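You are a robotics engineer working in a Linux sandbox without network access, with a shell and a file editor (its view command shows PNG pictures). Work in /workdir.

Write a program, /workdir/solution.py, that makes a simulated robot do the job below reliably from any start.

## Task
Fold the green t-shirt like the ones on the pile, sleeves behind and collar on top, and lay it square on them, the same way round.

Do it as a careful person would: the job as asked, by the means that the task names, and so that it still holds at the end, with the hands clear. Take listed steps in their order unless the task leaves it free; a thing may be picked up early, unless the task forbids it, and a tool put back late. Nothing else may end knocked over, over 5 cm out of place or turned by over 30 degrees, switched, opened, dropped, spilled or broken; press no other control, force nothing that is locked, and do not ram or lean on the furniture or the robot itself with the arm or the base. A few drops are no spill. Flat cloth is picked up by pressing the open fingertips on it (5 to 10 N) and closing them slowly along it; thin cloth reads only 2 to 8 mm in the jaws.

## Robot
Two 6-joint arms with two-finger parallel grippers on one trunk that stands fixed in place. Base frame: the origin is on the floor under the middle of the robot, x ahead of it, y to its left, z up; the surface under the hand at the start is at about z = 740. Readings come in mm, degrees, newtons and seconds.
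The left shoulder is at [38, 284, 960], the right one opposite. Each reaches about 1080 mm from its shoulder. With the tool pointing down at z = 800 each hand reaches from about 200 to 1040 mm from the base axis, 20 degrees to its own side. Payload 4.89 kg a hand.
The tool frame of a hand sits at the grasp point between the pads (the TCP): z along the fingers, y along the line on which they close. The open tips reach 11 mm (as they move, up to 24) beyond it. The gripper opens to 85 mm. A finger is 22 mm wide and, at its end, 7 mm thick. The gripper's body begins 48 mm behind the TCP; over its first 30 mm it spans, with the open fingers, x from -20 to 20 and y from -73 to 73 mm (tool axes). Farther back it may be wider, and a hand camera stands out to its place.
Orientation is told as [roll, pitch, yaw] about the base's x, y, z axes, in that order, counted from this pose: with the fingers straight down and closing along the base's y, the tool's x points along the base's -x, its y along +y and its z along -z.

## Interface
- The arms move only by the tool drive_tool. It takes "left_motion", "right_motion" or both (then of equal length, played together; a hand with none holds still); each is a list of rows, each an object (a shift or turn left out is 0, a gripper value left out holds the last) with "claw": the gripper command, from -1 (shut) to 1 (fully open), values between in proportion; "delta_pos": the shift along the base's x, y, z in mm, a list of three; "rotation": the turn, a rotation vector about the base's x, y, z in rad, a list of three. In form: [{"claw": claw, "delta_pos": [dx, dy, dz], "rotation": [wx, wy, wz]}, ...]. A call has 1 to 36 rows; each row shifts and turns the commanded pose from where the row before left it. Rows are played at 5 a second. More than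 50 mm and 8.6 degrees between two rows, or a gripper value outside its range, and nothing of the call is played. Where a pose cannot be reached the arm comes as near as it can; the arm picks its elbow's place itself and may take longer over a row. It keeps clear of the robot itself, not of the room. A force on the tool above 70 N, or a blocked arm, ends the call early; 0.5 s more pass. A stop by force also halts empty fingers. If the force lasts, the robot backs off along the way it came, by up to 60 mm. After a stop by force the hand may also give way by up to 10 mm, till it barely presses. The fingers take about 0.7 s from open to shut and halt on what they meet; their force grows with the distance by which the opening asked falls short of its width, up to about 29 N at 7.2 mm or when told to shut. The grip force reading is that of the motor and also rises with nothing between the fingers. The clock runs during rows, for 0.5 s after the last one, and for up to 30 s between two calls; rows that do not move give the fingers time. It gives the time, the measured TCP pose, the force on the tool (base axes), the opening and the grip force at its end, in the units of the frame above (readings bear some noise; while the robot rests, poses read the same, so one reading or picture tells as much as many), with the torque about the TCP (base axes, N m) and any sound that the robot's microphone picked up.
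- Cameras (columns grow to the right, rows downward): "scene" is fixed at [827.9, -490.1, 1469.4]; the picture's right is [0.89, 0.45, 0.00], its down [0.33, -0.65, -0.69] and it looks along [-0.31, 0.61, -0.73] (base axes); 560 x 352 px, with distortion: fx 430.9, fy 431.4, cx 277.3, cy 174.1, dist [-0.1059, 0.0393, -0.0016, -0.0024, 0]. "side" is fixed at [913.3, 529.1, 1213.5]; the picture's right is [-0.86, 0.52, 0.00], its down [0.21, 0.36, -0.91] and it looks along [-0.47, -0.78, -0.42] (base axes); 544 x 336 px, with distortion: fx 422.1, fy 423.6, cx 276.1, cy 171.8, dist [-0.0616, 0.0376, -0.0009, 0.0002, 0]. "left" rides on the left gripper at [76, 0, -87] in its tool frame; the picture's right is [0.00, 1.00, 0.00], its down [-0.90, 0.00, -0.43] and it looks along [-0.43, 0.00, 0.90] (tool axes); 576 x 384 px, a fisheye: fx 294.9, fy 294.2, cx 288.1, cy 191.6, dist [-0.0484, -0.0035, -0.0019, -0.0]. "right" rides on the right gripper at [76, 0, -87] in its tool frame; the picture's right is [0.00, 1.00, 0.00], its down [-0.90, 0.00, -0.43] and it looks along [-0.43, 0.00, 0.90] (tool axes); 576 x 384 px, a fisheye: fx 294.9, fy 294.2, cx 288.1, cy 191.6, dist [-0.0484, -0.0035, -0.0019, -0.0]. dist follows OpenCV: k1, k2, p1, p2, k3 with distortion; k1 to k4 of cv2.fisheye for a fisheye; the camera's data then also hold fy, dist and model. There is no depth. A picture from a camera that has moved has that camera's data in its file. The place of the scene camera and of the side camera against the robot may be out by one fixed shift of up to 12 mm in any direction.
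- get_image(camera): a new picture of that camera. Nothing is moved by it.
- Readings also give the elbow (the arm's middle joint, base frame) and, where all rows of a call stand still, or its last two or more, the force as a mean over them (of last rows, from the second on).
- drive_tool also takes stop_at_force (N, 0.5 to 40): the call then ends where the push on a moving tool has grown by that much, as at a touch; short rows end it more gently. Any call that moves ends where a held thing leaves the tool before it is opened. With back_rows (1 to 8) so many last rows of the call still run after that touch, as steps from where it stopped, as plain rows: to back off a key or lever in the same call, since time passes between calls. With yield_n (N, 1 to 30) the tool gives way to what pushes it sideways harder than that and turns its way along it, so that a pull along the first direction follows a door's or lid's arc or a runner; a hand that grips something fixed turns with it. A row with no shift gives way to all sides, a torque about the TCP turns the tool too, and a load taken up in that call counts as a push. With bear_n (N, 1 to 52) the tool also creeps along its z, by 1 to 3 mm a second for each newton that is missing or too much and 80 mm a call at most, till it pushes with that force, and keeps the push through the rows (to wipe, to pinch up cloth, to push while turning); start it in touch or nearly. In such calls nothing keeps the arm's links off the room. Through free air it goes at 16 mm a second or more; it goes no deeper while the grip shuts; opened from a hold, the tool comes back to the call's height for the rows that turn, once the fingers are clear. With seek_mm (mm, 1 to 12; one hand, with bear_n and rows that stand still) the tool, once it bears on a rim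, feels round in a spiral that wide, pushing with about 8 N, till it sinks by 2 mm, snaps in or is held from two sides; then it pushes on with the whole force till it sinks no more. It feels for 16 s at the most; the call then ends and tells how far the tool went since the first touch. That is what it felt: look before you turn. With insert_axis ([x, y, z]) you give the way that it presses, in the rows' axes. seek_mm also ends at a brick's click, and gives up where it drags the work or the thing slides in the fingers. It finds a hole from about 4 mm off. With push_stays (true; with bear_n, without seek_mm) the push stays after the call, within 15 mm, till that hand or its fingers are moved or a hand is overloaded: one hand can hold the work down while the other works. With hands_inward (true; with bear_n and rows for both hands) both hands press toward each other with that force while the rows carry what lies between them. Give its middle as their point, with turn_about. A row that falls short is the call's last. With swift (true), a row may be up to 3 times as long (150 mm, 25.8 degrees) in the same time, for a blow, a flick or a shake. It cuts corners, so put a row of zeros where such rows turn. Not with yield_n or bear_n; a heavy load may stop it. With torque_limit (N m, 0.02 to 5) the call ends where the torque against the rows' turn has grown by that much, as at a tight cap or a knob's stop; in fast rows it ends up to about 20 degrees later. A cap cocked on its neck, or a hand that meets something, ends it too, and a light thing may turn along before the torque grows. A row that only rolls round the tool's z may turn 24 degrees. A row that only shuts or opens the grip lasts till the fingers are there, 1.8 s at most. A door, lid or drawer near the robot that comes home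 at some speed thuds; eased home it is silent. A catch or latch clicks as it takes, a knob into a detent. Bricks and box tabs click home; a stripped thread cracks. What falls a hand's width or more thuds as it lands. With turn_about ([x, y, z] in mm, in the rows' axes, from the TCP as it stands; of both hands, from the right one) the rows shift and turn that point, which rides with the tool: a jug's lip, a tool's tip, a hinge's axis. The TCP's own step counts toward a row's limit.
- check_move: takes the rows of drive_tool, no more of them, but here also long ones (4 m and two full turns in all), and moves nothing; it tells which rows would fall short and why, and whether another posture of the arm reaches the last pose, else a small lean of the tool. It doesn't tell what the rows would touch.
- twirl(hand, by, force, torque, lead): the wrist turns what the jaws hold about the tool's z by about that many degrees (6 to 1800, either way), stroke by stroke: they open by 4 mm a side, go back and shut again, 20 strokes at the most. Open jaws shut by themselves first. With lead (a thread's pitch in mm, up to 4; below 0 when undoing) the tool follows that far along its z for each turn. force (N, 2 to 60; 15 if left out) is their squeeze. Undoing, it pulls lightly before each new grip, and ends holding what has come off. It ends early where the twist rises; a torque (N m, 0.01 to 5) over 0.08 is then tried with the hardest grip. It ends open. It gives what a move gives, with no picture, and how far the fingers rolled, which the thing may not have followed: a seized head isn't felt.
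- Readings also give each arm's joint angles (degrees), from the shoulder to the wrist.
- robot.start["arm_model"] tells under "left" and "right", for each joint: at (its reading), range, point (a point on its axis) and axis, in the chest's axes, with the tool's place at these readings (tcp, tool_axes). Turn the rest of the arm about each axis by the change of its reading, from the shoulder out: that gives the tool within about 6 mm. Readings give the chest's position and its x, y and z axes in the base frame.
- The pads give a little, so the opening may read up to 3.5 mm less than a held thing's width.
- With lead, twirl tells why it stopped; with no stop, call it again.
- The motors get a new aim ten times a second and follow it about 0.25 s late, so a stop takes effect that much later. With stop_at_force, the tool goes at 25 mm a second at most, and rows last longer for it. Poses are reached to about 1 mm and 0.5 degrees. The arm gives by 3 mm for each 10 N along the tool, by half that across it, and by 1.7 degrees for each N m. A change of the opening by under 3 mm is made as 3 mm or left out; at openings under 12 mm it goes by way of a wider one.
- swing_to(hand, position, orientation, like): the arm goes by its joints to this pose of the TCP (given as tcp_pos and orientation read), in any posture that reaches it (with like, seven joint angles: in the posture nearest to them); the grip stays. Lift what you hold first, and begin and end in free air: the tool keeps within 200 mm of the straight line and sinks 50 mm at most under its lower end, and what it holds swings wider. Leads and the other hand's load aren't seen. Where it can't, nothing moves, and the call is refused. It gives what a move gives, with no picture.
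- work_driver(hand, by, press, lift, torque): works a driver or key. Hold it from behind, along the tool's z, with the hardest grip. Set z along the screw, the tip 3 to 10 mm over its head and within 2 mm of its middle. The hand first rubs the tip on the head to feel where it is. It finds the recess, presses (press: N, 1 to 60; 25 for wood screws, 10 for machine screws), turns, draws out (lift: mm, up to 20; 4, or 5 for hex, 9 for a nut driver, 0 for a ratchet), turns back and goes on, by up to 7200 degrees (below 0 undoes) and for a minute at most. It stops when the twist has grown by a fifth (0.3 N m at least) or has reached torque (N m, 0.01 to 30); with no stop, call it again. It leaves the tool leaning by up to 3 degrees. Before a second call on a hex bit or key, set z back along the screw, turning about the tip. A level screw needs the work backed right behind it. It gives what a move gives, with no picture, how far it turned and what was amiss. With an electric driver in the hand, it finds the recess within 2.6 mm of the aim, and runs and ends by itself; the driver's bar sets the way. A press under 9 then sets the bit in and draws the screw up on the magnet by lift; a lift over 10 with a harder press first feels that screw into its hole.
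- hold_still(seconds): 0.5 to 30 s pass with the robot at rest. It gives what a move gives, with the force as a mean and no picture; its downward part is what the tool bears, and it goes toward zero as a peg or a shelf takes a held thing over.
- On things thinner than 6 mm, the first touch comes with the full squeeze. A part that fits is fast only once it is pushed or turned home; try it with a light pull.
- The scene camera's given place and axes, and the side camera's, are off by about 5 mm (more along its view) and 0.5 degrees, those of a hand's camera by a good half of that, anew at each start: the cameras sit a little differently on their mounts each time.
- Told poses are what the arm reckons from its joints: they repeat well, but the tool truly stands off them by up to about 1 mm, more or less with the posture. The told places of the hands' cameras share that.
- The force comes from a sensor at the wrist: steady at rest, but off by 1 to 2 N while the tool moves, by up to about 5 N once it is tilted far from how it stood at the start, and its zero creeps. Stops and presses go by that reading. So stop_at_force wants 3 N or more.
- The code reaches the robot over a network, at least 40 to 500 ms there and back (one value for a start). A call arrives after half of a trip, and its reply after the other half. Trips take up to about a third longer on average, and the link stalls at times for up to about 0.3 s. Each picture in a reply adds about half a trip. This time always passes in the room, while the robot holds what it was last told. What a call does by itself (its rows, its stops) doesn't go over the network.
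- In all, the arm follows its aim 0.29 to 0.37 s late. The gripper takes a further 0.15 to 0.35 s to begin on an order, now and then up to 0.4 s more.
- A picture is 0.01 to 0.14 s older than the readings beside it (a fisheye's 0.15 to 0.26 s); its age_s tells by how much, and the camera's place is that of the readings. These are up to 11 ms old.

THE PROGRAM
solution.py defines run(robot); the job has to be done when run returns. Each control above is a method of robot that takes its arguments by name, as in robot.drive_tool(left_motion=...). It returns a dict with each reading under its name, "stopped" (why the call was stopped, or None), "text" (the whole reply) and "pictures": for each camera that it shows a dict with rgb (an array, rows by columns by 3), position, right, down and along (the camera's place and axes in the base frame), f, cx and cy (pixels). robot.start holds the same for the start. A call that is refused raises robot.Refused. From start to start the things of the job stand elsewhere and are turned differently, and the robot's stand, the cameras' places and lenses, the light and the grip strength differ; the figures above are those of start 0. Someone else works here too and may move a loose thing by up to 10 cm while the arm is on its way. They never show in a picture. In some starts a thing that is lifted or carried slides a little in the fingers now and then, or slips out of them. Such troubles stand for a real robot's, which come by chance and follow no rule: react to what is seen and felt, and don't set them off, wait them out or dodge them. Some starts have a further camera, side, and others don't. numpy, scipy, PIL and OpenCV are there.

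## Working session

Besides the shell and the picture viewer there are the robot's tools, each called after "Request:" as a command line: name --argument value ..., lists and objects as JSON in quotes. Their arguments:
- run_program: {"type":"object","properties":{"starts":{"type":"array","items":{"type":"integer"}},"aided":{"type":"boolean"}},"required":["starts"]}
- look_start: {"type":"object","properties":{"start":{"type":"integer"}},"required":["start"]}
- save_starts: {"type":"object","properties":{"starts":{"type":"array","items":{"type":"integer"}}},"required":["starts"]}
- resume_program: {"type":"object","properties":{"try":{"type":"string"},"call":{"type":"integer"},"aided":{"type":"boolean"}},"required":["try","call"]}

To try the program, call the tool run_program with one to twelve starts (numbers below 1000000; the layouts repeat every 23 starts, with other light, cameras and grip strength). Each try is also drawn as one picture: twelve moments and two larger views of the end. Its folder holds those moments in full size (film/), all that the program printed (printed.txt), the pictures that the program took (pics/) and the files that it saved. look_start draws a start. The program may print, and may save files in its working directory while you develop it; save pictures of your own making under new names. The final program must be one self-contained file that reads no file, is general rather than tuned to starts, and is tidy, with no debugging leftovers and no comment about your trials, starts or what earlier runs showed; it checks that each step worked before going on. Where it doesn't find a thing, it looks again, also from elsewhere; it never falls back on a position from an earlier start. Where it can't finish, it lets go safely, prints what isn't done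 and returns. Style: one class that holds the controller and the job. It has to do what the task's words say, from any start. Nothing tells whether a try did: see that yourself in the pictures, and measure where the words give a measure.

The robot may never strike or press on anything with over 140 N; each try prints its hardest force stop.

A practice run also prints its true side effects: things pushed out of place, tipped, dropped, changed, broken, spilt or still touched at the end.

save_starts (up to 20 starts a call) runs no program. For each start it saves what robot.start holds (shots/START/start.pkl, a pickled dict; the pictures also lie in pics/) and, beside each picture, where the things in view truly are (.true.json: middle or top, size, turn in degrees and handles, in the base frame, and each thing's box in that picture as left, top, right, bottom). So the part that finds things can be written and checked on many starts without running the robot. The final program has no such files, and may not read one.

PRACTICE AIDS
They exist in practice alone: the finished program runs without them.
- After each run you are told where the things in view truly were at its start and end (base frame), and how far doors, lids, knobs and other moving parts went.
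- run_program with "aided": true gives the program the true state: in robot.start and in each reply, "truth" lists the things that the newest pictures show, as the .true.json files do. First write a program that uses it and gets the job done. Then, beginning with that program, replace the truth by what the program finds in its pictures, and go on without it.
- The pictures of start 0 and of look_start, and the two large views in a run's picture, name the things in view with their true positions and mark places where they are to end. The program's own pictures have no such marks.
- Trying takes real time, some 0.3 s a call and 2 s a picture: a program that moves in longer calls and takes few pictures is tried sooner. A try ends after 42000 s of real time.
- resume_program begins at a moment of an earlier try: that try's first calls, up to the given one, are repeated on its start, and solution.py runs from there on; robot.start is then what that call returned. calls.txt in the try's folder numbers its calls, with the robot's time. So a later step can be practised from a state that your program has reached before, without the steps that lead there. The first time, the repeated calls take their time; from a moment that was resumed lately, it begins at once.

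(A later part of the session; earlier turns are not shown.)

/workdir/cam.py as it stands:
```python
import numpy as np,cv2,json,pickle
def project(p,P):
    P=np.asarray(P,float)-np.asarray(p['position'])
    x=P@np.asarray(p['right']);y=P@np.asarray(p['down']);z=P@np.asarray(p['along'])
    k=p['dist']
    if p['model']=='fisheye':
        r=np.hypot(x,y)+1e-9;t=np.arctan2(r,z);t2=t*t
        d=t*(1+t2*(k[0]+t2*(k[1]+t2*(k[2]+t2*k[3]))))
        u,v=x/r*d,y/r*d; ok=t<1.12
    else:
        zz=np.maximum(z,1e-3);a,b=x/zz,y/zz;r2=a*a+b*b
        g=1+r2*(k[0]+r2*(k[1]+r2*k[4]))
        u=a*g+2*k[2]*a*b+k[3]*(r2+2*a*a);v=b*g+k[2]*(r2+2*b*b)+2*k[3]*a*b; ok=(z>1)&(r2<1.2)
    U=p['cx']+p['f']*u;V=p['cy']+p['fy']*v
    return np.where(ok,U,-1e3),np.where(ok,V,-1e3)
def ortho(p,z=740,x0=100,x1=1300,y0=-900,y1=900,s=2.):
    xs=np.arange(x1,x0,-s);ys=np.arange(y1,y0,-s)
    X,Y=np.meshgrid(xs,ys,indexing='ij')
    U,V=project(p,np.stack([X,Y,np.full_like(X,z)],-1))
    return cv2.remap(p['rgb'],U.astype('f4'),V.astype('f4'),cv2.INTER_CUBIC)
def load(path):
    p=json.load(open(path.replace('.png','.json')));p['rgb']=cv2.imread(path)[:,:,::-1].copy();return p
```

Request:
run_program --starts '[1]' --aided true

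```text
start 1: the program ran to its end; ended at 39 s after 16 calls; force stops 0; side effects: none; picture: runs/003_start1/film.png
truly, at the start (base frame, mm): green t-shirt middle [687.0, -9.0, 766.0], its own corners (two of the hem, then the upper outer ends) [[703.0, -21.0, 741.0], [686.0, 44.0, 741.0], [675.0, 85.0, 745.0], [730.0, -98.0, 741.0]], the middle of its top edge [719.0, 101.0, 741.0], 24% lying open; folded red t-shirt middle [582.0, -309.0, 771.0], turned -104.0 degrees; folded blue t-shirt middle [591.0, -310.0, 750.0], turned -107.0 degrees
truly, at the end (base frame, mm): green t-shirt middle [662.0, 119.0, 759.0], its own corners (two of the hem, then the upper outer ends) [[695.0, 211.0, 743.0], [627.0, 268.0, 742.0], [591.0, 134.0, 761.0], [761.0, 180.0, 741.0]], the middle of its top edge [653.0, 8.0, 763.0], 34% lying open; folded red t-shirt middle [582.0, -309.0, 771.0], turned -104.0 degrees; folded blue t-shirt middle [591.0, -310.0, 750.0], turned -107.0 degrees
5 (left hand): the force on the tool changed by as much as was asked; the commanded pose now lies on the row's line, as far along as the tool got |l [714.7, 84.7, 769.1] [0.0, 0.2, 0.3] F[-0.1, 1.1, 2.1] gap 38.3 g0.1 |r [559.7, -350.0, 1049.8] [0.0, 0.0, 0.0] F[-0.4, 0.1, 0.8] gap 85.3 g0.1
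pinch t 17.0 stop None |l [714.8, 84.0, 768.7] [-0.2, 0.0, 0.2] F[-0.9, 1.0, 6.6] gap 6.5 g10.8 |r [559.5, -350.0, 1049.9] [0.0, 0.0, 0.0] F[-0.3, 0.1, 0.5] gap 85.3 g0.0
320.9890558719635 t: 17.0
left_tcp_pos: [714.8, 84.0, 768.7]
left_orientation: [-0.2, 0.0, 0.2]
left_wrist_force: [-0.9, 1.0, 6.6]
left_mean force: [-0.8, 0.35, 6.94]
left_ft_torque: [-0.11, 0.01, 0.0]
left_finger_gap: 6.5
left_grasp_force: 10.8
left_joint angles: [16.6, 47.2, 0.0, 80.2, 127.5, 89.8, 16.8]
left_elbow: [356.9, 323.9, 1249.1]
right_tcp_pos: [559.5, -350.0, 1049.9]
right_orientation: [0.0, 0.0, 0.0]
right_wrist_force: [-0.3, 0.1, 0.5]
right_mean force: [-0.46, 0.1, 0.69]
right_ft_torque: [-0.03, -0.03, 0.0]
right_finger_gap: 85.3
right_grasp_force: 0.0
right_joint angles: [-7.4, 0.8, 0.0, 103.0, 103.8, 90.0, -7.4]
right_elbow: [67.0, -413.9, 1385.1]
left joints allow a turn about the tool's z of: [190.0, -150.0]
chest position: [-0.1, 0.1, 960.0]
chest axes: [[1.0, 0.0, 0.0002], [0.0, 1.0, 0.0], [-0.0002, 0.0, 1.0]]
lift t 21.9 stop None |l [660.0, 100.1, 1296.1] [-0.1, 0.1, 0.2] F[-0.5, 0.1, -0.8] gap 5.1 g6.7 |r [600.5, -299.6, 999.7] [0.7, -69.9, 89.0] F[0.5, -2.7, 1.0] gap 85.3 g0.0
424.77818489074707
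   T {'centre': [663.0, 92.0, 1109.0], 'corners': [[598.0, 37.0, 1106.0], [705.0, 43.0, 1023.0], [733.0, 117.0, 1091.0], [618.0, 144.0, 993.0]], 'top_z': 1296.0, 'own_corners': [[671.0, 78.0, 908.0], [640.0, 124.0, 916.0], [592.0, 98.0, 1103.0], [739.0, 91.0, 1056.0]], 'lies_open': 0.1, 'neck': [671.0, 111.0, 1264.0]}
lay t 31.5 stop None |l [659.8, -19.6, 778.7] [-0.1, 0.1, 0.2] F[-0.5, 0.4, 0.6] gap 5.7 g7.6 |r [559.8, -349.9, 1049.7] [0.3, -0.1, 0.4] F[0.0, -0.1, 0.7] gap 85.3 g0.1
look t 38.1 stop None |l [559.2, 150.4, 1149.4] [-0.1, 10.1, 0.3] F[-0.2, -0.8, -1.0] gap 85.3 g0.1 |r [559.9, -349.8, 1049.8] [0.3, -0.1, 0.4] F[0.2, -0.2, 0.6] gap 85.3 g0.1
   T {'centre': [662.0, 119.0, 759.0], 'corners': [[609.0, -25.0, 774.0], [697.0, -30.0, 757.0], [762.0, 190.0, 751.0], [589.0, 262.0, 754.0]], 'top_z': 803.0, 'own_corners': [[695.0, 211.0, 743.0], [627.0, 268.0, 742.0], [591.0, 134.0, 761.0], [761.0, 180.0, 741.0]], 'lies_open': 0.34, 'neck': [653.0, 8.0, 763.0]}
737.4395000934601
```

```bash
cd /workdir; ls
```

```text
base.py
cam.py
e1.py
pics
runs
shots
solution.py
start0
tmp
```

```bash
cd /workdir; ls runs runs/003_start1 runs/003_start1/pics; cat runs/003_start1/calls.txt | cut -c1-200; head -c 1500 runs/003_start1/printed.txt
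```

```text
runs:
003_start1

runs/003_start1:
calls.txt
film
film.png
pics
printed.txt
solution.py

runs/003_start1/pics:
000_left.json
000_left.png
000_right.json
000_right.png
000_scene.json
000_scene.png
000_side.json
000_side.png
002_left.json
002_left.png
008_left.json
008_left.png
010_left.json
010_left.png
012_right.json
012_right.png
013_scene.json
013_scene.png
014_side.json
014_side.png
020_left.json
020_left.png
021_scene.json
021_scene.png
1 2.5 s drive_tool
2 2.8 s get_image
3 5.4 s drive_tool
4 8.0 s drive_tool
5 17.0 s drive_tool
6 17.3 s get_image
7 21.9 s drive_tool
8 22.2 s get_image
9 22.7 s get_image
10 23.2 s get_image
11 23.7 s get_image
12 31.5 s drive_tool
13 34.8 s drive_tool
14 38.1 s drive_tool
15 38.5 s get_image
16 39.0 s get_image
look t 2.5 stop None |l [727.1, -9.7, 950.1] [-0.1, 19.8, -0.3] F[-0.3, -2.1, -1.4] gap 85.3 g0.0 |r [559.5, -349.9, 1049.9] [0.0, 0.0, 0.0] F[0.1, 0.1, 0.4] gap 85.3 g0.1
8.913711547851562 [] t: 2.5
left_tcp_pos: [727.1, -9.7, 950.1]
left_orientation: [-0.1, 19.8, -0.3]
left_wrist_force: [-0.3, -2.1, -1.4]
left_ft_torque: [0.21, 0.08, -0.08]
left_finger_gap: 85.3
left_grasp_force: 0.0
left_joint angles: [20.9, 59.9, 0.0, 24.7, 66.0, 83.0, 19.5]
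left_elbow: [401.1, 281.9, 1173.1]
right_tcp_pos: [559.5, -349.9, 1049.9]
right_orientation: [0.0, 0.0, 0.0]
right_wrist_force: [0.1, 0.1, 0.4]
right_ft_torque: [-0.02, 0.02, 0.0]
right_finger_gap: 85.3
right_grasp_force: 0.1
right_joint angles: [-7.4, 0.8, 0.0, 103.0, 103.8, 90.0, -7.4]
right_elbow: [66.2, -414.0, 1385.0]
left joints allow a turn about the tool's z of: [190.0, -150.0]
right joints allow a turn about the tool's z of: [180.0, -160.0]
chest position: [0.1, 0.1, 960.0]
chest axes: [[1.0, -0.0001, 0.0], [0.0001, 1.0, 0.0], [0.0, 0.0, 1.0]]
11.577871322631836
above t 5.4 stop None |l [713.8, 84.9, 800.7] [0.1, 0.1, 0.2] F[-0.4, 0.0, 0.0] gap 38.3 g0.1 |r [559.7, -350.0, 1049.8] [0.0, 0.0, 0.0] F[-0.3, -0.1, 0.7] gap 85.3 g0.1
touch t 8.0 stop stopped in row 5 (left hand): the force on the tool changed by as much as was asked; the commanded pose now lies on the row's line, as far along as the tool got |l [714.7, 84.7, 769.1] [0.0, 0.2, 0.3] F[-0.1, 1.1, 2.1] gap 38.3 g0.1 |r [559.7, -350.0, 1049.8] [0.0, 0.0, 0.0] F[-0.4, 0
```

View /workdir/runs/003_start1/film.png

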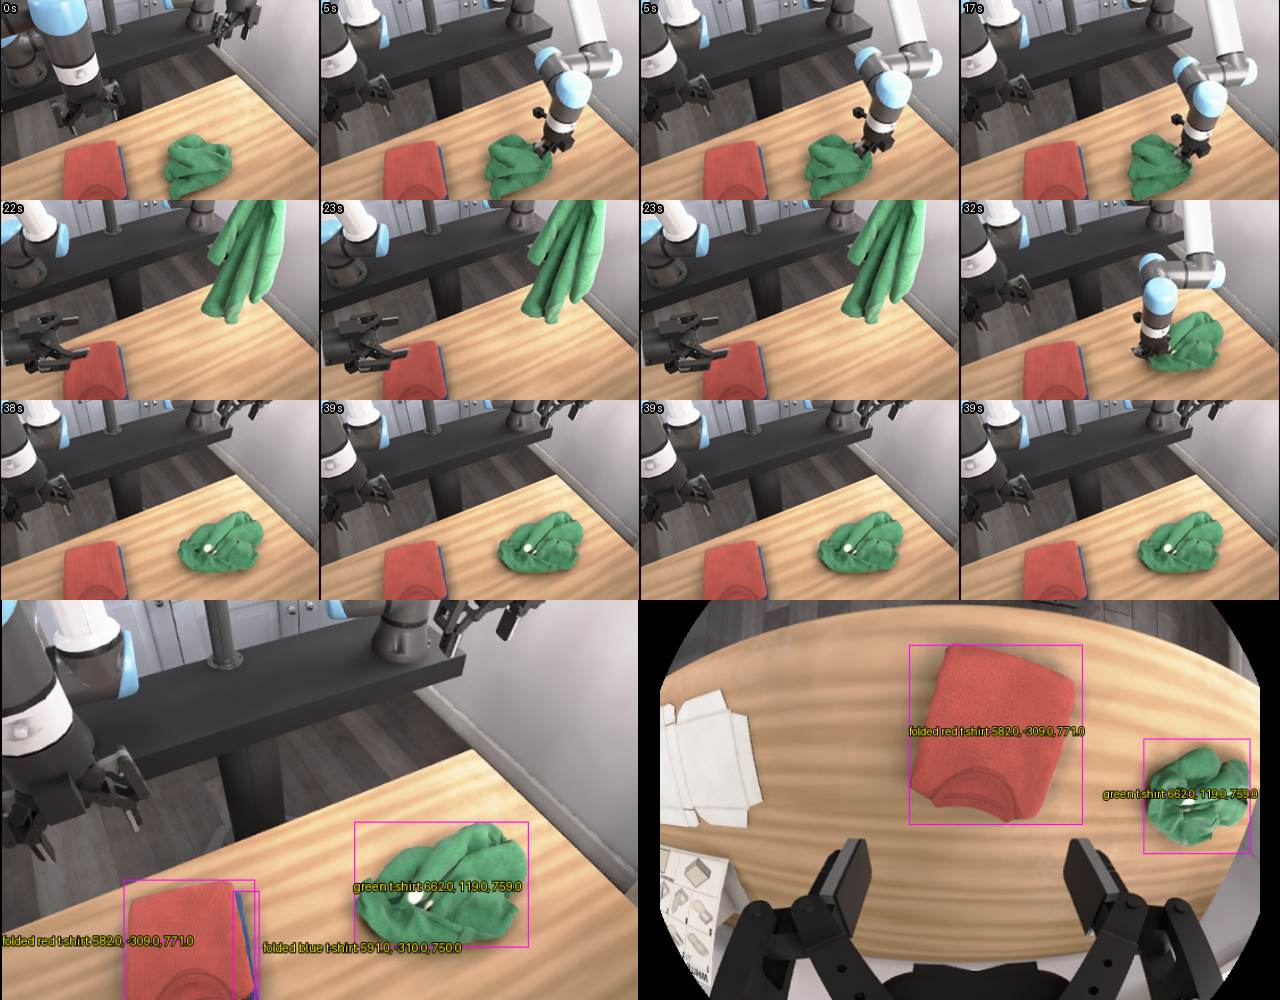

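```bash
cd /workdir; cat > mont.py <<'E'
import sys,cv2,numpy as np
# mont.py out cols width files...
out,cols,w=sys.argv[1],int(sys.argv[2]),int(sys.argv[3]);fs=sys.argv[4:]
ims=[]
for f in fs:
    i=cv2.imread(f);h=int(round(w*i.shape[0]/i.shape[1]))
    i=cv2.resize(i,(w,h),interpolation=cv2.INTER_AREA if w<i.shape[1] else cv2.INTER_CUBIC)
    cv2.putText(i,'/'.join(f.split('/')[-3:])[-28:].replace('.png','').replace('pics/',''),(3,12),0,.42,(0,255,255),1);ims.append(i)
H=max(i.shape[0] for i in ims)
ims=[cv2.copyMakeBorder(i,0,H-i.shape[0],0,0,0) for i in ims]
while len(ims)%cols: ims.append(np.zeros_like(ims[0]))
cv2.imwrite(out,np.vstack([np.hstack(ims[i:i+cols]) for i in range(0,len(ims),cols)]),[1,90])
E
P=runs/003_start1/pics; python3 mont.py tmp/a.jpg 2 800 $P/002_left.png $P/008_left.png $P/010_left.png $P/012_right.png $P/014_side.png $P/020_left.png
```

```text
(no output)
```

View /workdir/tmp/a.jpg

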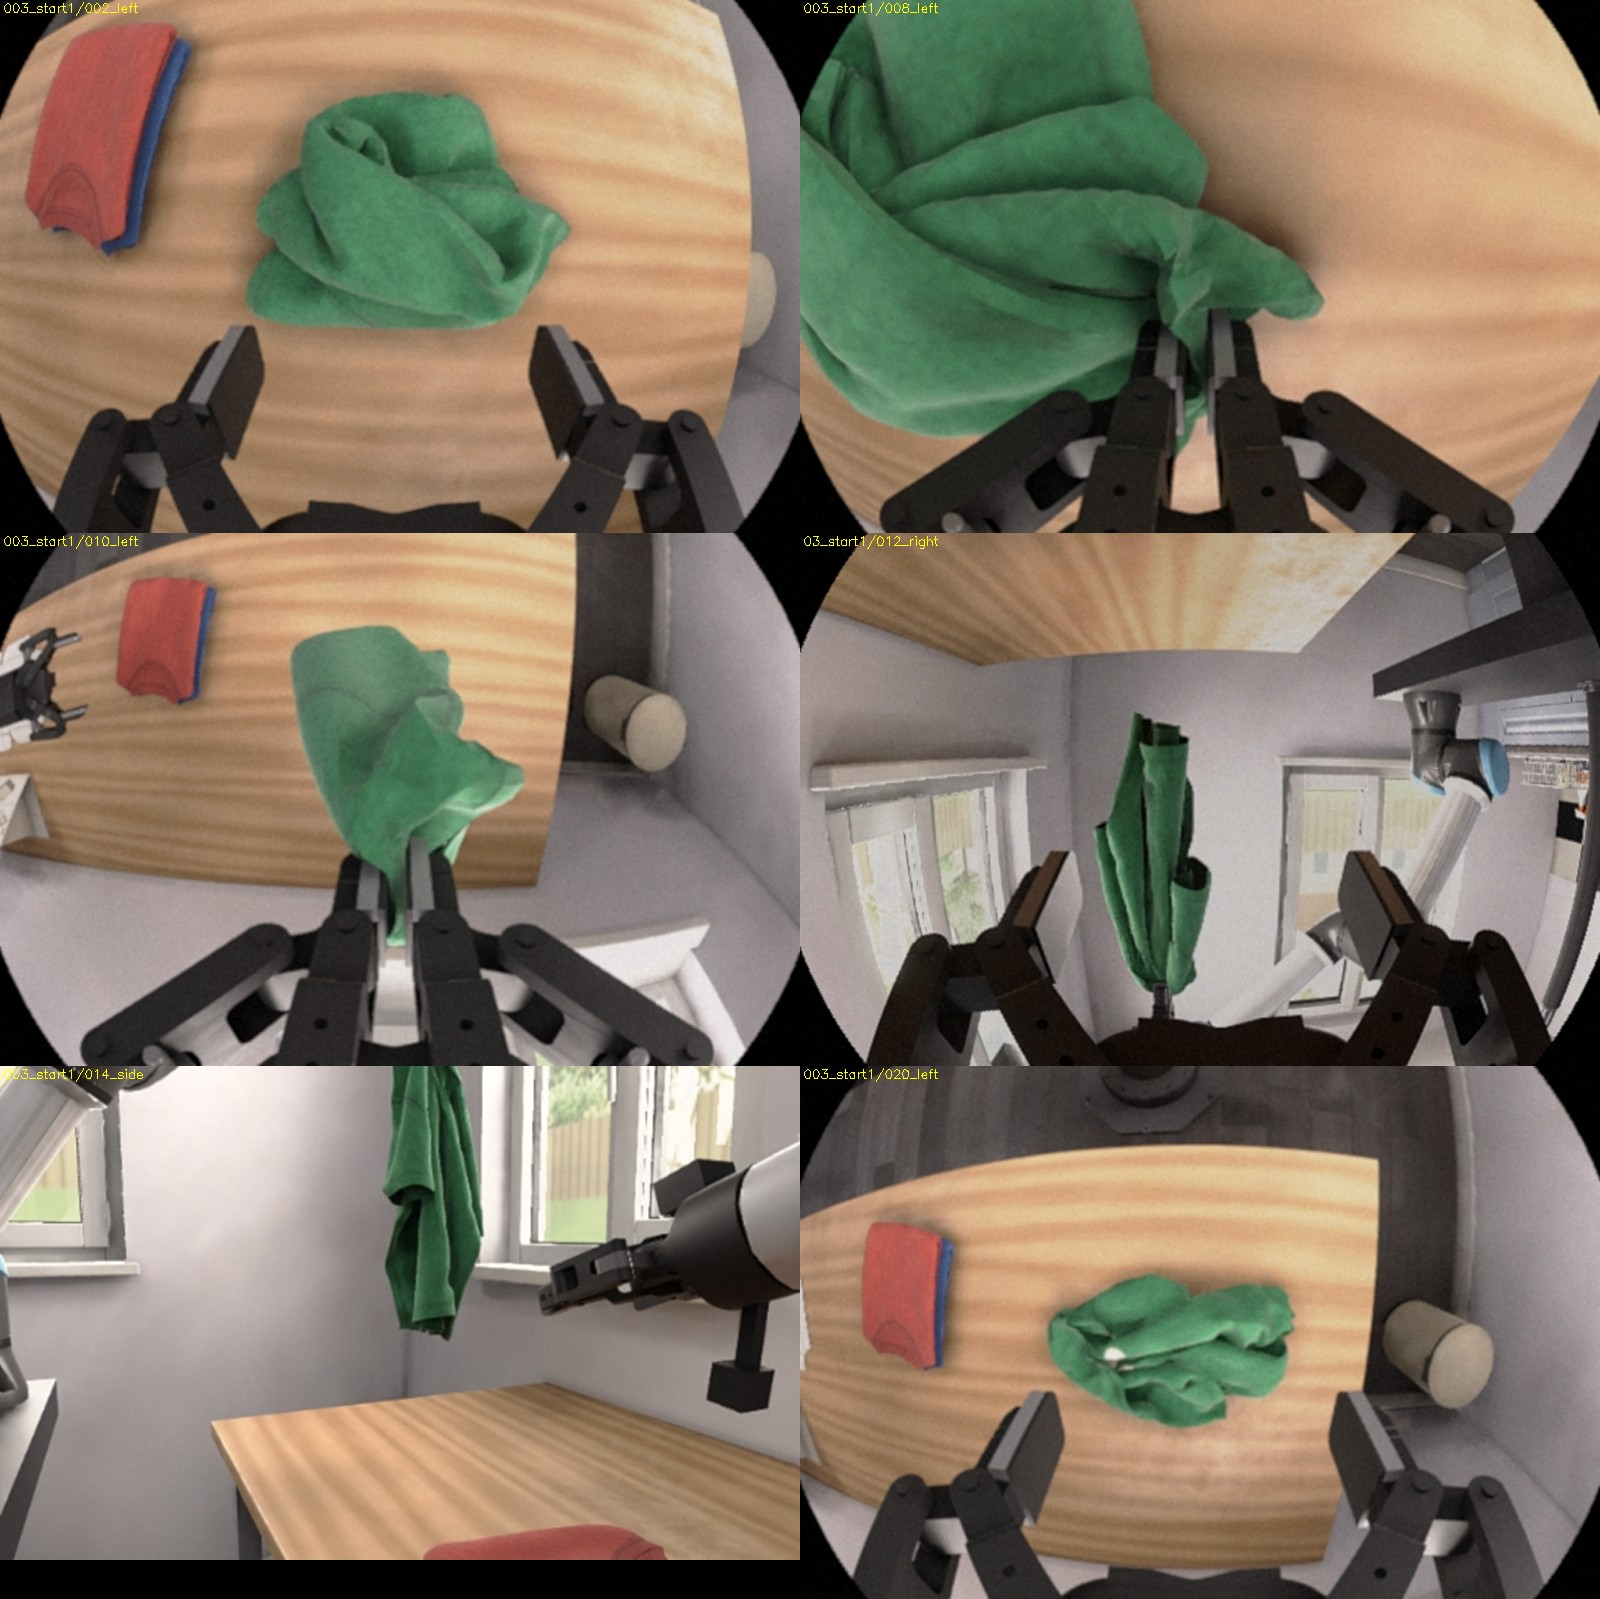

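Request:
run_program --starts '[0,11,20]' --aided true

```text
start 0: the program ran to its end; ended at 71 s after 45 calls; force stops 0; side effects: none; picture: runs/004_start0/film.png
truly, at the start (base frame, mm): green t-shirt middle [764.0, -17.0, 766.0], its own corners (two of the hem, then the upper outer ends) [[783.0, -16.0, 741.0], [728.0, 22.0, 741.0], [693.0, 45.0, 745.0], [855.0, -56.0, 741.0]], the middle of its top edge [715.0, 87.0, 741.0], 24% lying open; folded red t-shirt middle [620.0, -420.0, 771.0], turned -83.0 degrees; folded blue t-shirt middle [632.0, -411.0, 750.0], turned -86.0 degrees
truly, at the end (base frame, mm): green t-shirt middle [820.0, -105.0, 757.0], its own corners (two of the hem, then the upper outer ends) [[996.0, -97.0, 748.0], [869.0, -179.0, 750.0], [811.0, -77.0, 742.0], [786.0, -40.0, 741.0]], the middle of its top edge [657.0, -115.0, 747.0], 33% lying open
89.9] F[0.5, -0.5, -0.8] gap 3.1 g29.4
   wall 1087
look t 47.7 stop None |l [602.3, 210.5, 1149.6] [0.0, -0.1, -0.1] F[-0.1, -0.1, -0.4] gap 85.2 g0.1 |r [602.0, -130.7, 1149.7] [0.0, -0.2, -0.1] F[0.1, 0.4, -0.8] gap 85.2 g0.0
   wall 1129
   T {'centre': [820.0, -105.0, 757.0], 'corners': [[629.0, -150.0, 750.0], [877.0, -196.0, 745.0], [997.0, -76.0, 742.0], [787.0, 20.0, 748.0]], 'top_z': 797.0, 'own_corners': [[996.0, -97.0, 748.0], [869.0, -179.0, 750.0], [811.0, -77.0, 742.0], [786.0, -40.0, 741.0]], 'lies_open': 0.34, 'neck': [657.0, -115.0, 747.0]}
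hem 151.17208737065187 130.4554138865892
above t 52.3 stop None |l [852.9, 0.9, 943.1] [0.5, 0.1, -100.6] F[-0.3, -0.6, 0.4] gap 38.4 g0.2 |r [787.9, -149.7, 928.7] [-0.2, 0.3, 24.0] F[0.1, -0.2, 0.2] gap 38.4 g0.1
pinch t 57.0 stop None |l [853.4, 0.4, 911.9] [0.4, 0.1, -100.5] F[-0.3, -0.2, 0.7] gap 0.0 g23.9 |r [787.4, -150.2, 891.8] [-0.2, 0.4, 24.1] F[0.1, 0.5, 0.1] gap 0.0 g22.9
   wall 1156
   T {'centre': [820.0, -105.0, 757.0], 'corners': [[629.0, -150.0, 750.0], [877.0, -196.0, 745.0], [997.0, -76.0, 742.0], [787.0, 20.0, 748.0]], 'top_z': 797.0, 'own_corners': [[996.0, -97.0, 748.0], [869.0, -179.0, 750.0], [811.0, -77.0, 742.0], [786.0, -40.0, 741.0]], 'lies_open': 0.34, 'neck': [657.0, -115.0, 747.0]}
hem hang t 58.9 stop None |l [852.1, 1.6, 950.5] [0.6, 0.0, -100.5] F[0.2, -0.1, -0.1] gap 0.0 g23.2 |r [787.7, -150.2, 966.8] [-0.2, 0.3, 24.0] F[0.2, 0.0, -0.4] gap 0.0 g22.8
   wall 1166
   T {'centre': [820.0, -105.0, 757.0], 'corners': [[629.0, -150.0, 750.0], [877.0, -196.0, 745.0], [997.0, -76.0, 742.0], [787.0, 20.0, 748.0]], 'top_z': 797.0, 'own_corners': [[996.0, -97.0, 748.0], [869.0, -179.0, 750.0], [811.0, -77.0, 742.0], [786.0, -40.0, 741.0]], 'lies_open': 0.34, 'neck': [657.0, -115.0, 747.0]}
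laid t 66.4 stop None |l [931.8, 104.8, 780.1] [0.7, 0.0, -100.5] F[-0.1, 0.0, 0.2] gap 0.0 g23.8 |r [895.4, -24.9, 787.2] [0.1, 0.0, 24.1] F[0.5, -0.2, -0.2] gap 0.0 g22.6
   wall 1202
look t 70.0 stop None |l [930.3, 105.9, 812.1] [0.9, -0.1, -100.5] F[-0.2, -0.6, -0.5] gap 85.2 g0.1 |r [893.7, -25.7, 820.6] [0.1, -0.4, 24.1] F[0.5, 0.6, -0.3] gap 85.2 g0.0
   wall 1258
   T {'centre': [820.0, -105.0, 757.0], 'corners': [[629.0, -150.0, 750.0], [877.0, -196.0, 745.0], [997.0, -76.0, 742.0], [787.0, 20.0, 748.0]], 'top_z': 797.0, 'own_corners': [[996.0, -97.0, 748.0], [869.0, -179.0, 750.0], [811.0, -77.0, 742.0], [786.0, -40.0, 741.0]], 'lies_open': 0.33, 'neck': [657.0, -115.0, 747.0]}

start 11: the program ran to its end; ended at 103 s after 49 calls; force stops 0; side effects: none; picture: runs/004_start11/film.png
truly, at the start (base frame, mm): green t-shirt middle [512.0, 104.0, 766.0], its own corners (two of the hem, then the upper outer ends) [[531.0, 104.0, 741.0], [478.0, 145.0, 741.0], [444.0, 170.0, 745.0], [601.0, 61.0, 741.0]], the middle of its top edge [468.0, 210.0, 741.0], 24% lying open; folded red t-shirt middle [373.0, -338.0, 771.0], turned -103.0 degrees; folded blue t-shirt middle [383.0, -339.0, 750.0], turned -106.0 degrees
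truly, at the end (base frame, mm): green t-shirt middle [555.0, 141.0, 746.0], its own corners (two of the hem, then the upper outer ends) [[757.0, -33.0, 745.0], [760.0, 270.0, 741.0], [438.0, 290.0, 743.0], [478.0, -21.0, 741.0]], the middle of its top edge [362.0, 150.0, 742.0], 85% lying open
 0.1, 90.0] F[1.0, 3.3, 0.4] gap 2.5 g41.7
   wall 1747
look t 71.5 stop None |l [350.0, 300.2, 1149.4] [0.3, 0.1, -0.3] F[-0.2, -0.6, -0.1] gap 84.8 g0.0 |r [350.0, -39.3, 1150.3] [0.0, -0.2, -0.3] F[0.2, -0.4, -0.6] gap 85.2 g0.2
   wall 1796
   T {'centre': [325.0, 173.0, 752.0], 'corners': [[278.0, -112.0, 752.0], [292.0, -113.0, 744.0], [409.0, 336.0, 742.0], [300.0, 391.0, 765.0]], 'top_z': 777.0, 'own_corners': [[282.0, -115.0, 743.0], [469.0, 119.0, 752.0], [319.0, 357.0, 745.0], [409.0, 179.0, 753.0]], 'lies_open': 0.38, 'neck': [364.0, 314.0, 742.0]}
hem 299.5413160150032 270.397435594162
above t 78.0 stop None |l [444.8, 128.5, 768.4] [-0.1, -0.1, -128.6] F[0.0, -0.5, 0.4] gap 38.5 g0.0 |r [284.9, -90.9, 766.9] [-0.2, 0.3, 51.5] F[-0.5, -0.5, 0.8] gap 38.8 g0.0
pinch t 82.8 stop None |l [445.3, 128.4, 766.4] [-0.2, -0.3, -128.5] F[-0.7, 0.4, 6.0] gap 3.2 g36.3 |r [285.8, -90.4, 766.0] [0.2, -0.2, 51.5] F[0.3, 0.7, 4.6] gap 4.0 g41.7
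   wall 1919
   T {'centre': [331.0, 167.0, 752.0], 'corners': [[269.0, -109.0, 754.0], [327.0, -67.0, 744.0], [408.0, 334.0, 742.0], [299.0, 384.0, 766.0]], 'top_z': 775.0, 'own_corners': [[270.0, -109.0, 744.0], [462.0, 128.0, 745.0], [318.0, 352.0, 745.0], [418.0, 169.0, 756.0]], 'lies_open': 0.38, 'neck': [365.0, 311.0, 742.0]}
hem hang t 88.2 stop None |l [499.4, 265.7, 1217.2] [0.1, 0.0, -89.9] F[0.1, -0.7, 0.2] gap 3.2 g36.5 |r [499.7, -5.9, 1216.8] [-0.6, 0.4, 90.0] F[-0.4, -0.8, -0.6] gap 4.0 g42.1
   wall 2046
   T {'centre': [494.0, 142.0, 1006.0], 'corners': [[442.0, -5.0, 877.0], [499.0, -30.0, 1205.0], [517.0, 293.0, 957.0], [468.0, 327.0, 876.0]], 'top_z': 1217.0, 'own_corners': [[499.0, -30.0, 1195.0], [516.0, 267.0, 1186.0], [510.0, 289.0, 868.0], [494.0, -12.0, 881.0]], 'lies_open': 0.13, 'neck': [508.0, 150.0, 808.0]}
laid t 95.2 stop None |l [740.1, 264.0, 780.5] [0.0, 0.2, -90.0] F[-0.2, -0.3, 1.4] gap 3.2 g36.2 |r [740.3, -4.8, 780.8] [-0.6, 0.3, 90.0] F[-0.4, -0.2, -0.3] gap 4.0 g41.6
   wall 2203
look t 101.3 stop None |l [440.2, 280.2, 1199.1] [-0.1, -0.2, 0.1] F[0.1, -0.6, 0.6] gap 84.8 g0.0 |r [440.3, -20.7, 1199.3] [0.3, -0.1, -0.2] F[0.0, 0.2, 0.6] gap 85.2 g0.0
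   wall 2245
   T {'centre': [555.0, 141.0, 746.0], 'corners': [[424.0, 336.0, 759.0], [417.0, -25.0, 749.0], [757.0, -33.0, 745.0], [760.0, 270.0, 741.0]], 'top_z': 773.0, 'own_corners': [[757.0, -33.0, 745.0], [760.0, 270.0, 741.0], [438.0, 290.0, 743.0], [478.0, -21.0, 741.0]], 'lies_open': 0.85, 'neck': [362.0, 150.0, 742.0]}

start 20: the program ran to its end; ended at 59 s after 45 calls; force stops 0; side effects: none; picture: runs/004_start20/film.png
truly, at the start (base frame, mm): green t-shirt middle [583.0, 400.0, 766.0], its own corners (two of the hem, then the upper outer ends) [[599.0, 388.0, 741.0], [582.0, 453.0, 741.0], [571.0, 494.0, 745.0], [626.0, 310.0, 741.0]], the middle of its top edge [615.0, 510.0, 741.0], 24% lying open; folded red t-shirt middle [590.0, 20.0, 771.0], turned -75.0 degrees; folded blue t-shirt middle [599.0, 33.0, 750.0], turned -78.0 degrees
truly, at the end (base frame, mm): green t-shirt middle [653.0, 279.0, 768.0], its own corners (two of the hem, then the upper outer ends) [[714.0, 207.0, 742.0], [667.0, 210.0, 742.0], [594.0, 294.0, 743.0], [666.0, 267.0, 741.0]], the middle of its top edge [624.0, 400.0, 742.0], 22% lying open; folded red t-shirt middle [590.0, 20.0, 771.0], turned -75.0 degrees; folded blue t-shirt middle [599.0, 33.0, 750.0], turned -78.0 degrees
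77.4] F[1.3, -0.1, -0.5] gap 2.9 g36.8
   wall 964
look t 40.7 stop None |l [449.7, 629.2, 1150.8] [0.0, -0.1, -0.1] F[-0.2, 0.0, -1.0] gap 85.1 g0.1 |r [448.8, 289.6, 1146.2] [0.2, -0.4, 1.1] F[0.3, 0.4, 0.7] gap 84.7 g0.1
   wall 1012
   T {'centre': [653.0, 279.0, 768.0], 'corners': [[597.0, 198.0, 775.0], [707.0, 150.0, 761.0], [710.0, 373.0, 755.0], [588.0, 401.0, 743.0]], 'top_z': 832.0, 'own_corners': [[714.0, 207.0, 742.0], [667.0, 210.0, 742.0], [594.0, 294.0, 743.0], [666.0, 267.0, 741.0]], 'lies_open': 0.22, 'neck': [624.0, 400.0, 742.0]}
hem 47.095647357266465 36.78871201092034
above t 45.5 stop None |l [622.0, 313.6, 903.5] [-0.6, 0.2, -2.6] F[-0.3, 7.2, -8.2] gap 38.0 g0.0 |r [654.4, 235.0, 906.8] [-1.2, -1.1, 145.2] F[1.1, -8.0, 7.5] gap 38.8 g0.1
pinch t 50.1 stop None |l [623.2, 313.2, 870.6] [-1.2, -0.6, -3.0] F[-2.7, 7.6, 1.9] gap 0.0 g29.5 |r [654.2, 234.3, 876.4] [-0.8, -0.4, 144.9] F[2.6, -8.0, -1.5] gap 0.0 g29.6
   wall 1043
   T {'centre': [653.0, 279.0, 768.0], 'corners': [[597.0, 198.0, 775.0], [707.0, 150.0, 761.0], [710.0, 373.0, 755.0], [588.0, 401.0, 743.0]], 'top_z': 832.0, 'own_corners': [[714.0, 207.0, 742.0], [667.0, 210.0, 742.0], [594.0, 294.0, 743.0], [666.0, 267.0, 741.0]], 'lies_open': 0.22, 'neck': [624.0, 400.0, 742.0]}
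hem hang t 52.0 stop None |l [622.4, 314.7, 1008.5] [-0.1, 0.8, -2.4] F[4.6, 12.5, -24.4] gap 0.0 g29.7 |r [656.2, 238.0, 1005.9] [-3.1, -1.7, 145.7] F[-4.1, -12.7, 24.5] gap 0.0 g29.6
   wall 1053
   T {'centre': [653.0, 279.0, 768.0], 'corners': [[597.0, 198.0, 775.0], [707.0, 150.0, 761.0], [710.0, 373.0, 755.0], [588.0, 401.0, 743.0]], 'top_z': 832.0, 'own_corners': [[714.0, 207.0, 742.0], [667.0, 210.0, 742.0], [594.0, 294.0, 743.0], [666.0, 267.0, 741.0]], 'lies_open': 0.22, 'neck': [624.0, 400.0, 742.0]}
laid t 53.6 stop None |l [598.1, 331.1, 1026.4] [1.0, 0.4, -3.0] F[-1.0, 4.6, -20.5] gap 0.0 g30.1 |r [639.4, 245.7, 1008.7] [-2.1, -2.1, 145.4] F[2.8, -4.7, 20.7] gap 0.0 g29.8
   wall 1064
look t 58.7 stop None |l [594.6, 329.8, 1044.2] [7.0, 0.4, -3.9] F[-8.8, 1.1, -59.2] gap 79.2 g0.0 |r [630.9, 235.5, 1036.8] [-1.9, -4.9, 144.4] F[9.2, -1.0, 58.5] gap 85.1 g0.1
   wall 1080
   T {'centre': [653.0, 279.0, 768.0], 'corners': [[597.0, 198.0, 775.0], [707.0, 150.0, 761.0], [710.0, 373.0, 755.0], [588.0, 401.0, 743.0]], 'top_z': 832.0, 'own_corners': [[714.0, 207.0, 742.0], [667.0, 210.0, 742.0], [594.0, 294.0, 743.0], [666.0, 267.0, 741.0]], 'lies_open': 0.22, 'neck': [624.0, 400.0, 742.0]}
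```

```bash
cd /workdir; ls runs; grep -h epoch runs/*/printed.txt; head -12 tmp/load.txt
```

```text
003_start1
004_start0
004_start11
004_start20
epoch 1798662759.4764268
epoch 1798662759.44583
epoch 1798662759.4767141
20:31:33
0.00 0.00 0.00 6/133 1597
20:32:33
0.00 0.00 0.00 1/128 1602
20:33:33
0.00 0.00 0.00 2/140 1629
20:34:33
0.00 0.00 0.00 1/140 1632
20:35:33
0.00 0.00 0.00 1/138 1635
20:36:33
0.04 0.01 0.00 1/138 1638
```

```bash
cd /workdir
for s in 0 20; do echo == $s; grep -v "^   wall" runs/004_start$s/printed.txt | head -24 | cut -c1-330 | sed "s/'corners.*'top_z/ top/"; done
```

```text
== 0
epoch 1798662759.4764268
down t 2.8 stop None |l [763.6, -16.7, 790.1] [0.0, 0.0, 0.0] F[0.1, -0.1, 1.1] gap 51.1 g0.0 |r [559.6, -379.8, 1050.3] [0.0, 0.0, 0.0] F[0.2, 0.0, -0.2] gap 85.2 g0.0
grab t 6.8 stop None |l [763.5, -16.6, 790.6] [0.0, 0.0, 0.1] F[-0.1, 0.4, 2.2] gap 8.7 g17.8 |r [559.5, -379.9, 1050.6] [0.0, 0.0, 0.0] F[0.2, 0.2, -0.2] gap 85.2 g0.0
hang t 10.8 stop None |l [682.3, 39.7, 1289.5] [0.3, -50.0, -21.8] F[0.0, -0.4, -0.9] gap 8.1 g16.8 |r [530.6, -207.9, 999.7] [-0.2, -55.0, 27.2] F[-0.5, -1.8, -1.2] gap 85.2 g0.0
   T {'centre': [731.0, 21.0, 1207.0],  top': 1308.0, 'own_corners': [[729.0, -38.0, 1051.0], [805.0, 31.0, 1068.0], [723.0, 40.0, 1166.0], [801.0, 1.0, 1196.0]], 'lies_open': 0.11, 'neck': [746.0, 89.0, 1160.0]}
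lowest 0 [ 729.  -38. 1051.]
at tip t 14.3 stop None |l [682.8, 39.7, 1087.8] [0.3, -50.0, -21.8] F[0.2, -0.7, -0.3] gap 8.1 g16.3 |r [729.4, -37.2, 870.0] [0.3, -59.9, 20.1] F[-1.4, -1.0, -2.1] gap 85.2 g0.0
   T {'centre': [734.0, 23.0, 1005.0],  top': 1107.0, 'own_corners': [[734.0, -35.0, 850.0], [802.0, 32.0, 865.0], [725.0, 46.0, 966.0], [800.0, 2.0, 993.0]], 'lies_open': 0.11, 'neck': [745.0, 90.0, 959.0]}
air grab t 17.6 stop None |l [682.7, 39.6, 1087.9] [0.3, -50.0, -21.8] F[0.4, -1.2, -0.5] gap 8.1 g16.2 |r [729.3, -37.4, 870.3] [0.4, -59.9, 20.1] F[-1.3, -0.8, -2.2] gap 3.1 g28.8
level t 20.4 stop None |l [681.6, 142.2, 1089.7] [0.1, -40.2, -21.6] F[0.2, -0.6, -0.6] gap 8.1 g16.7 |r [682.3, -61.6, 1090.0] [-0.1, -40.2, 26.8] F[-0.4, -1.3, -1.5] gap 3.1 g29.4
   T {'centre': [714.0, 87.0, 1038.0],  top': 1115.0, 'own_corners': [[687.0, -59.0, 1064.0], [660.0, -29.0, 956.0], [705.0, 136.0, 961.0], [782.0, 106.0, 972.0]], 'lies_open': 0.18, 'neck': [724.0, 188.0, 948.0]}
release t 23.2 stop None |l [681.7, 142.1, 1089.7] [0.1, -40.2, -21.5] F[0.3, -0.4, -0.3] gap 63.9 g0.0 |r [682.3, -61.5, 1089.8] [-0.1, -40.2, 26.8] F[0.1, -1.3, -1.9] gap 3.1 g29.0
hang2 t 26.5 stop None |l [523.9, 271.6, 1000.5] [-0.3, -54.9, -21.1] F[0.5, -0.7, -0.1] gap 85.2 g0.1 |r [682.2, 39.8, 1369.5] [-0.4, -54.7, 27.3] F[-0.4, -1.5, -2.3] gap 3.1 g28.8
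   T {'centre': [710.0, 70.0, 1169.0],  top': 1388.0, 'own_corners': [[692.0, 45.0, 1346.0], [654.0, 70.0, 1239.0], [687.0, 0.0, 994.0], [768.0, 54.0, 1093.0]], 'lies_open': 0.1, 'neck': [691.0, 120.0, 990.0]}
lowest 2 [687.   0. 994.]
at tip t 30.1 stop None |l [685.7, -0.0, 869.5] [-0.4, -59.8, -23.7] F[0.2, -0.7, -0.5] gap 84.9 g0.0 |r [682.0, 39.6, 1225.7] [-0.4, -54.7, 27.3] F[-0.1, -1.7, -1.8] gap 3.1 g29.7
   T {'centre': [721.0, 73.0, 1026.0],  top': 1244.0, 'own_corners': [[692.0, 44.0, 1203.0], [662.0, 67.0, 1093.0], [709.0, 31.0, 842.0], [782.0, 66.0, 951.0]], 'lies_open': 0.09, 'neck': [706.0, 131.0, 847.0]}
air grab t 32.7 stop None |l [685.9, 0.6, 869.8] [-0.5, -59.9, -23.7] F[0.3, -1.0, -0.4] gap 0.0 g23.5 |r [681.9, 39.7, 1225.8] [-0.4, -54.7, 27.3] F[0.2, -1.6, -1.8] gap 3.1 g28.4
level t 37.5 stop None |l [682.1, 220.7, 1090.4] [0.2, 0.0, -90.1] F[-0.2, -0.6, -0.8] gap 0.0 g23.1 |r [681.8, -140.8, 1089.9] [0.4, -0.3, 90.1] F[0.3, 0.3, -0.5] gap 3.1 g29.0
   T {'centre': [664.0, -102.0, 871.0],  top': 1094.0, 'own_corners': [[682.0, -152.0, 1066.0], [633.0, -155.0, 938.0], [768.0, -78.0, 743.0], [692.0, -62.0, 778.0]], 'lies_open': 0.13, 'neck': [639.0, -106.0, 741.0]}
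laid t 40.5 stop None |l [892.6, 221.2, 1029.3] [0.2, 0.0, -90.1] F[-0.1, -0.7, 0.3] gap 0.0 g23.8 |r [879.4, -142.0, 1032.4] [-0.1, -0.3, 89.9] F[0.5, -0.5, -0.8] gap 3.1 g29.4
look t 47.7 stop None |l [602.3, 210.5, 1149.6] [0.0, -0.1, -0.1] F[-0.1, -0.1, -0.4] gap 85.2 g0.1 |r [602.0, -130.7, 1149.7] [0.0, -0.2, -0.1] F[0.1, 0.4, -0.8] gap 85.2 g0.0
   T {'centre': [820.0, -105.0, 757.0],  top': 797.0, 'own_corners': [[996.0, -97.0, 748.0], [869.0, -179.0, 750.0], [811.0, -77.0, 742.0], [786.0, -40.0, 741.0]], 'lies_open': 0.34, 'neck': [657.0, -115.0, 747.0]}
hem 151.17208737065187 130.4554138865892
== 20
epoch 1798662759.4767141
down t 2.4 stop None |l [583.0, 400.3, 790.0] [0.0, 0.0, 0.0] F[-0.4, 0.3, 1.0] gap 51.1 g0.0 |r [559.7, 40.4, 1049.6] [0.1, 0.1, 0.1] F[-0.7, 0.4, -0.5] gap 85.1 g0.2
grab t 8.2 stop None |l [582.9, 400.4, 790.3] [0.0, 0.0, 0.0] F[-0.5, -0.3, 1.1] gap 6.8 g15.7 |r [559.5, 40.4, 1049.7] [0.1, 0.1, 0.1] F[-0.8, 0.4, -0.3] gap 85.1 g0.0
hang t 12.6 stop None |l [639.9, 459.6, 1289.3] [0.0, -50.1, 16.4] F[-1.2, -1.5, -1.5] gap 6.5 g14.6 |r [530.9, 159.9, 999.6] [0.4, -55.0, 49.0] F[2.5, 1.1, 0.5] gap 85.1 g0.1
   T {'centre': [683.0, 464.0, 1190.0],  top': 1305.0, 'own_corners': [[699.0, 438.0, 1029.0], [723.0, 465.0, 1032.0], [677.0, 500.0, 1136.0], [734.0, 412.0, 1164.0]], 'lies_open': 0.12, 'neck': [713.0, 544.0, 1190.0]}
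lowest 0 [ 699.  438. 1029.]
at tip t 15.9 stop None |l [639.9, 459.9, 1110.1] [0.0, -50.1, 16.4] F[-1.2, -0.5, -0.7] gap 6.5 g14.2 |r [698.7, 438.1, 869.4] [-0.8, -59.7, 47.6] F[2.4, 1.1, 0.4] gap 85.1 g0.0
   T {'centre': [685.0, 470.0, 1011.0],  top': 1125.0, 'own_corners': [[708.0, 453.0, 850.0], [725.0, 474.0, 854.0], [681.0, 508.0, 960.0], [734.0, 414.0, 984.0]], 'lies_open': 0.11, 'neck': [714.0, 546.0, 1012.0]}
air grab t 18.6 stop None |l [639.9, 459.9, 1110.2] [0.0, -50.1, 16.4] F[-0.8, -0.3, -0.8] gap 6.5 g14.8 |r [698.8, 437.9, 870.1] [-0.6, -60.0, 47.5] F[3.0, 1.5, 0.1] gap 2.9 g36.8
level t 21.4 stop None |l [640.1, 567.7, 1089.9] [0.0, -40.2, 16.7] F[-1.0, -1.1, -0.2] gap 6.5 g14.2 |r [640.0, 352.5, 1090.5] [-0.2, -40.0, 49.6] F[2.1, 1.2, -0.6] gap 2.9 g36.7
   T {'centre': [670.0, 521.0, 1031.0],  top': 1108.0, 'own_corners': [[651.0, 370.0, 1062.0], [661.0, 367.0, 939.0], [648.0, 570.0, 923.0], [730.0, 539.0, 949.0]], 'lies_open': 0.17, 'neck': [676.0, 652.0, 970.0]}
release t 23.7 stop None |l [640.1, 567.7, 1089.7] [-0.2, -39.9, 16.8] F[-0.7, -0.8, 0.0] gap 64.0 g0.1 |r [639.9, 352.6, 1090.3] [-0.2, -40.0, 49.6] F[2.1, 0.9, -1.1] gap 2.9 g37.0
hang2 t 25.3 stop None |l [570.1, 573.5, 1051.6] [0.2, -46.4, 16.5] F[-1.3, -0.8, 0.2] gap 85.1 g0.2 |r [639.5, 393.4, 1199.6] [0.3, -46.1, 49.6] F[2.4, 1.0, -1.6] gap 2.9 g36.6
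   T {'centre': [651.0, 419.0, 988.0],  top': 1211.0, 'own_corners': [[650.0, 408.0, 1176.0], [678.0, 392.0, 1059.0], [604.0, 393.0, 806.0], [651.0, 364.0, 905.0]], 'lies_open': 0.11, 'neck': [640.0, 477.0, 816.0]}
lowest 2 [604. 393. 806.]
at tip t 26.8 stop None |l [554.9, 523.6, 1006.5] [0.0, -49.7, 15.3] F[-0.9, -0.9, 0.4] gap 85.1 g0.0 |r [638.9, 392.2, 1204.2] [0.3, -46.2, 49.6] F[2.2, 0.4, -1.0] gap 2.9 g36.7
   T {'centre': [650.0, 428.0, 993.0],  top': 1215.0, 'own_corners': [[650.0, 407.0, 1180.0], [678.0, 389.0, 1063.0], [608.0, 417.0, 807.0], [645.0, 379.0, 907.0]], 'lies_open': 0.11, 'neck': [638.0, 494.0, 823.0]}
air grab t 29.0 stop None |l [555.0, 523.6, 1006.5] [-0.1, -49.7, 15.3] F[-0.9, -0.5, 0.5] gap 0.0 g22.4 |r [638.9, 392.2, 1204.3] [0.3, -46.2, 49.6] F[1.9, 0.4, -1.1] gap 2.9 g36.8
level t 32.8 stop None |l [640.1, 638.4, 1078.9] [9.7, -11.6, -64.9] F[-0.4, 1.1, -0.8] gap 0.0 g22.2 |r [638.0, 284.3, 1109.1] [-4.2, -16.2, 77.4] F[1.3, 0.4, 0.3] gap 2.9 g36.7
   T {'centre': [641.0, 317.0, 887.0],  top': 1111.0, 'own_corners': [[640.0, 289.0, 1076.0], [678.0, 287.0, 961.0], [594.0, 297.0, 742.0], [653.0, 268.0, 793.0]], 'lies_open': 0.12, 'neck': [619.0, 396.0, 742.0]}
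laid t 34.3 stop None |l [676.8, 640.4, 1069.9] [9.6, -11.5, -64.8] F[-0.1, 0.8, 0.2] gap 0.0 g22.5 |r [646.0, 282.1, 1104.2] [-4.3, -16.5, 77.4] F[1.3, -0.1, -0.5] gap 2.9 g36.8
look t 40.7 stop None |l [449.7, 629.2, 1150.8] [0.0, -0.1, -0.1] F[-0.2, 0.0, -1.0] gap 85.1 g0.1 |r [448.8, 289.6, 1146.2] [0.2, -0.4, 1.1] F[0.3, 0.4, 0.7] gap 84.7 g0.1
   T {'centre': [653.0, 279.0, 768.0],  top': 832.0, 'own_corners': [[714.0, 207.0, 742.0], [667.0, 210.0, 742.0], [594.0, 294.0, 743.0], [666.0, 267.0, 741.0]], 'lies_open': 0.22, 'neck': [624.0, 400.0, 742.0]}
hem 47.095647357266465 36.78871201092034
```

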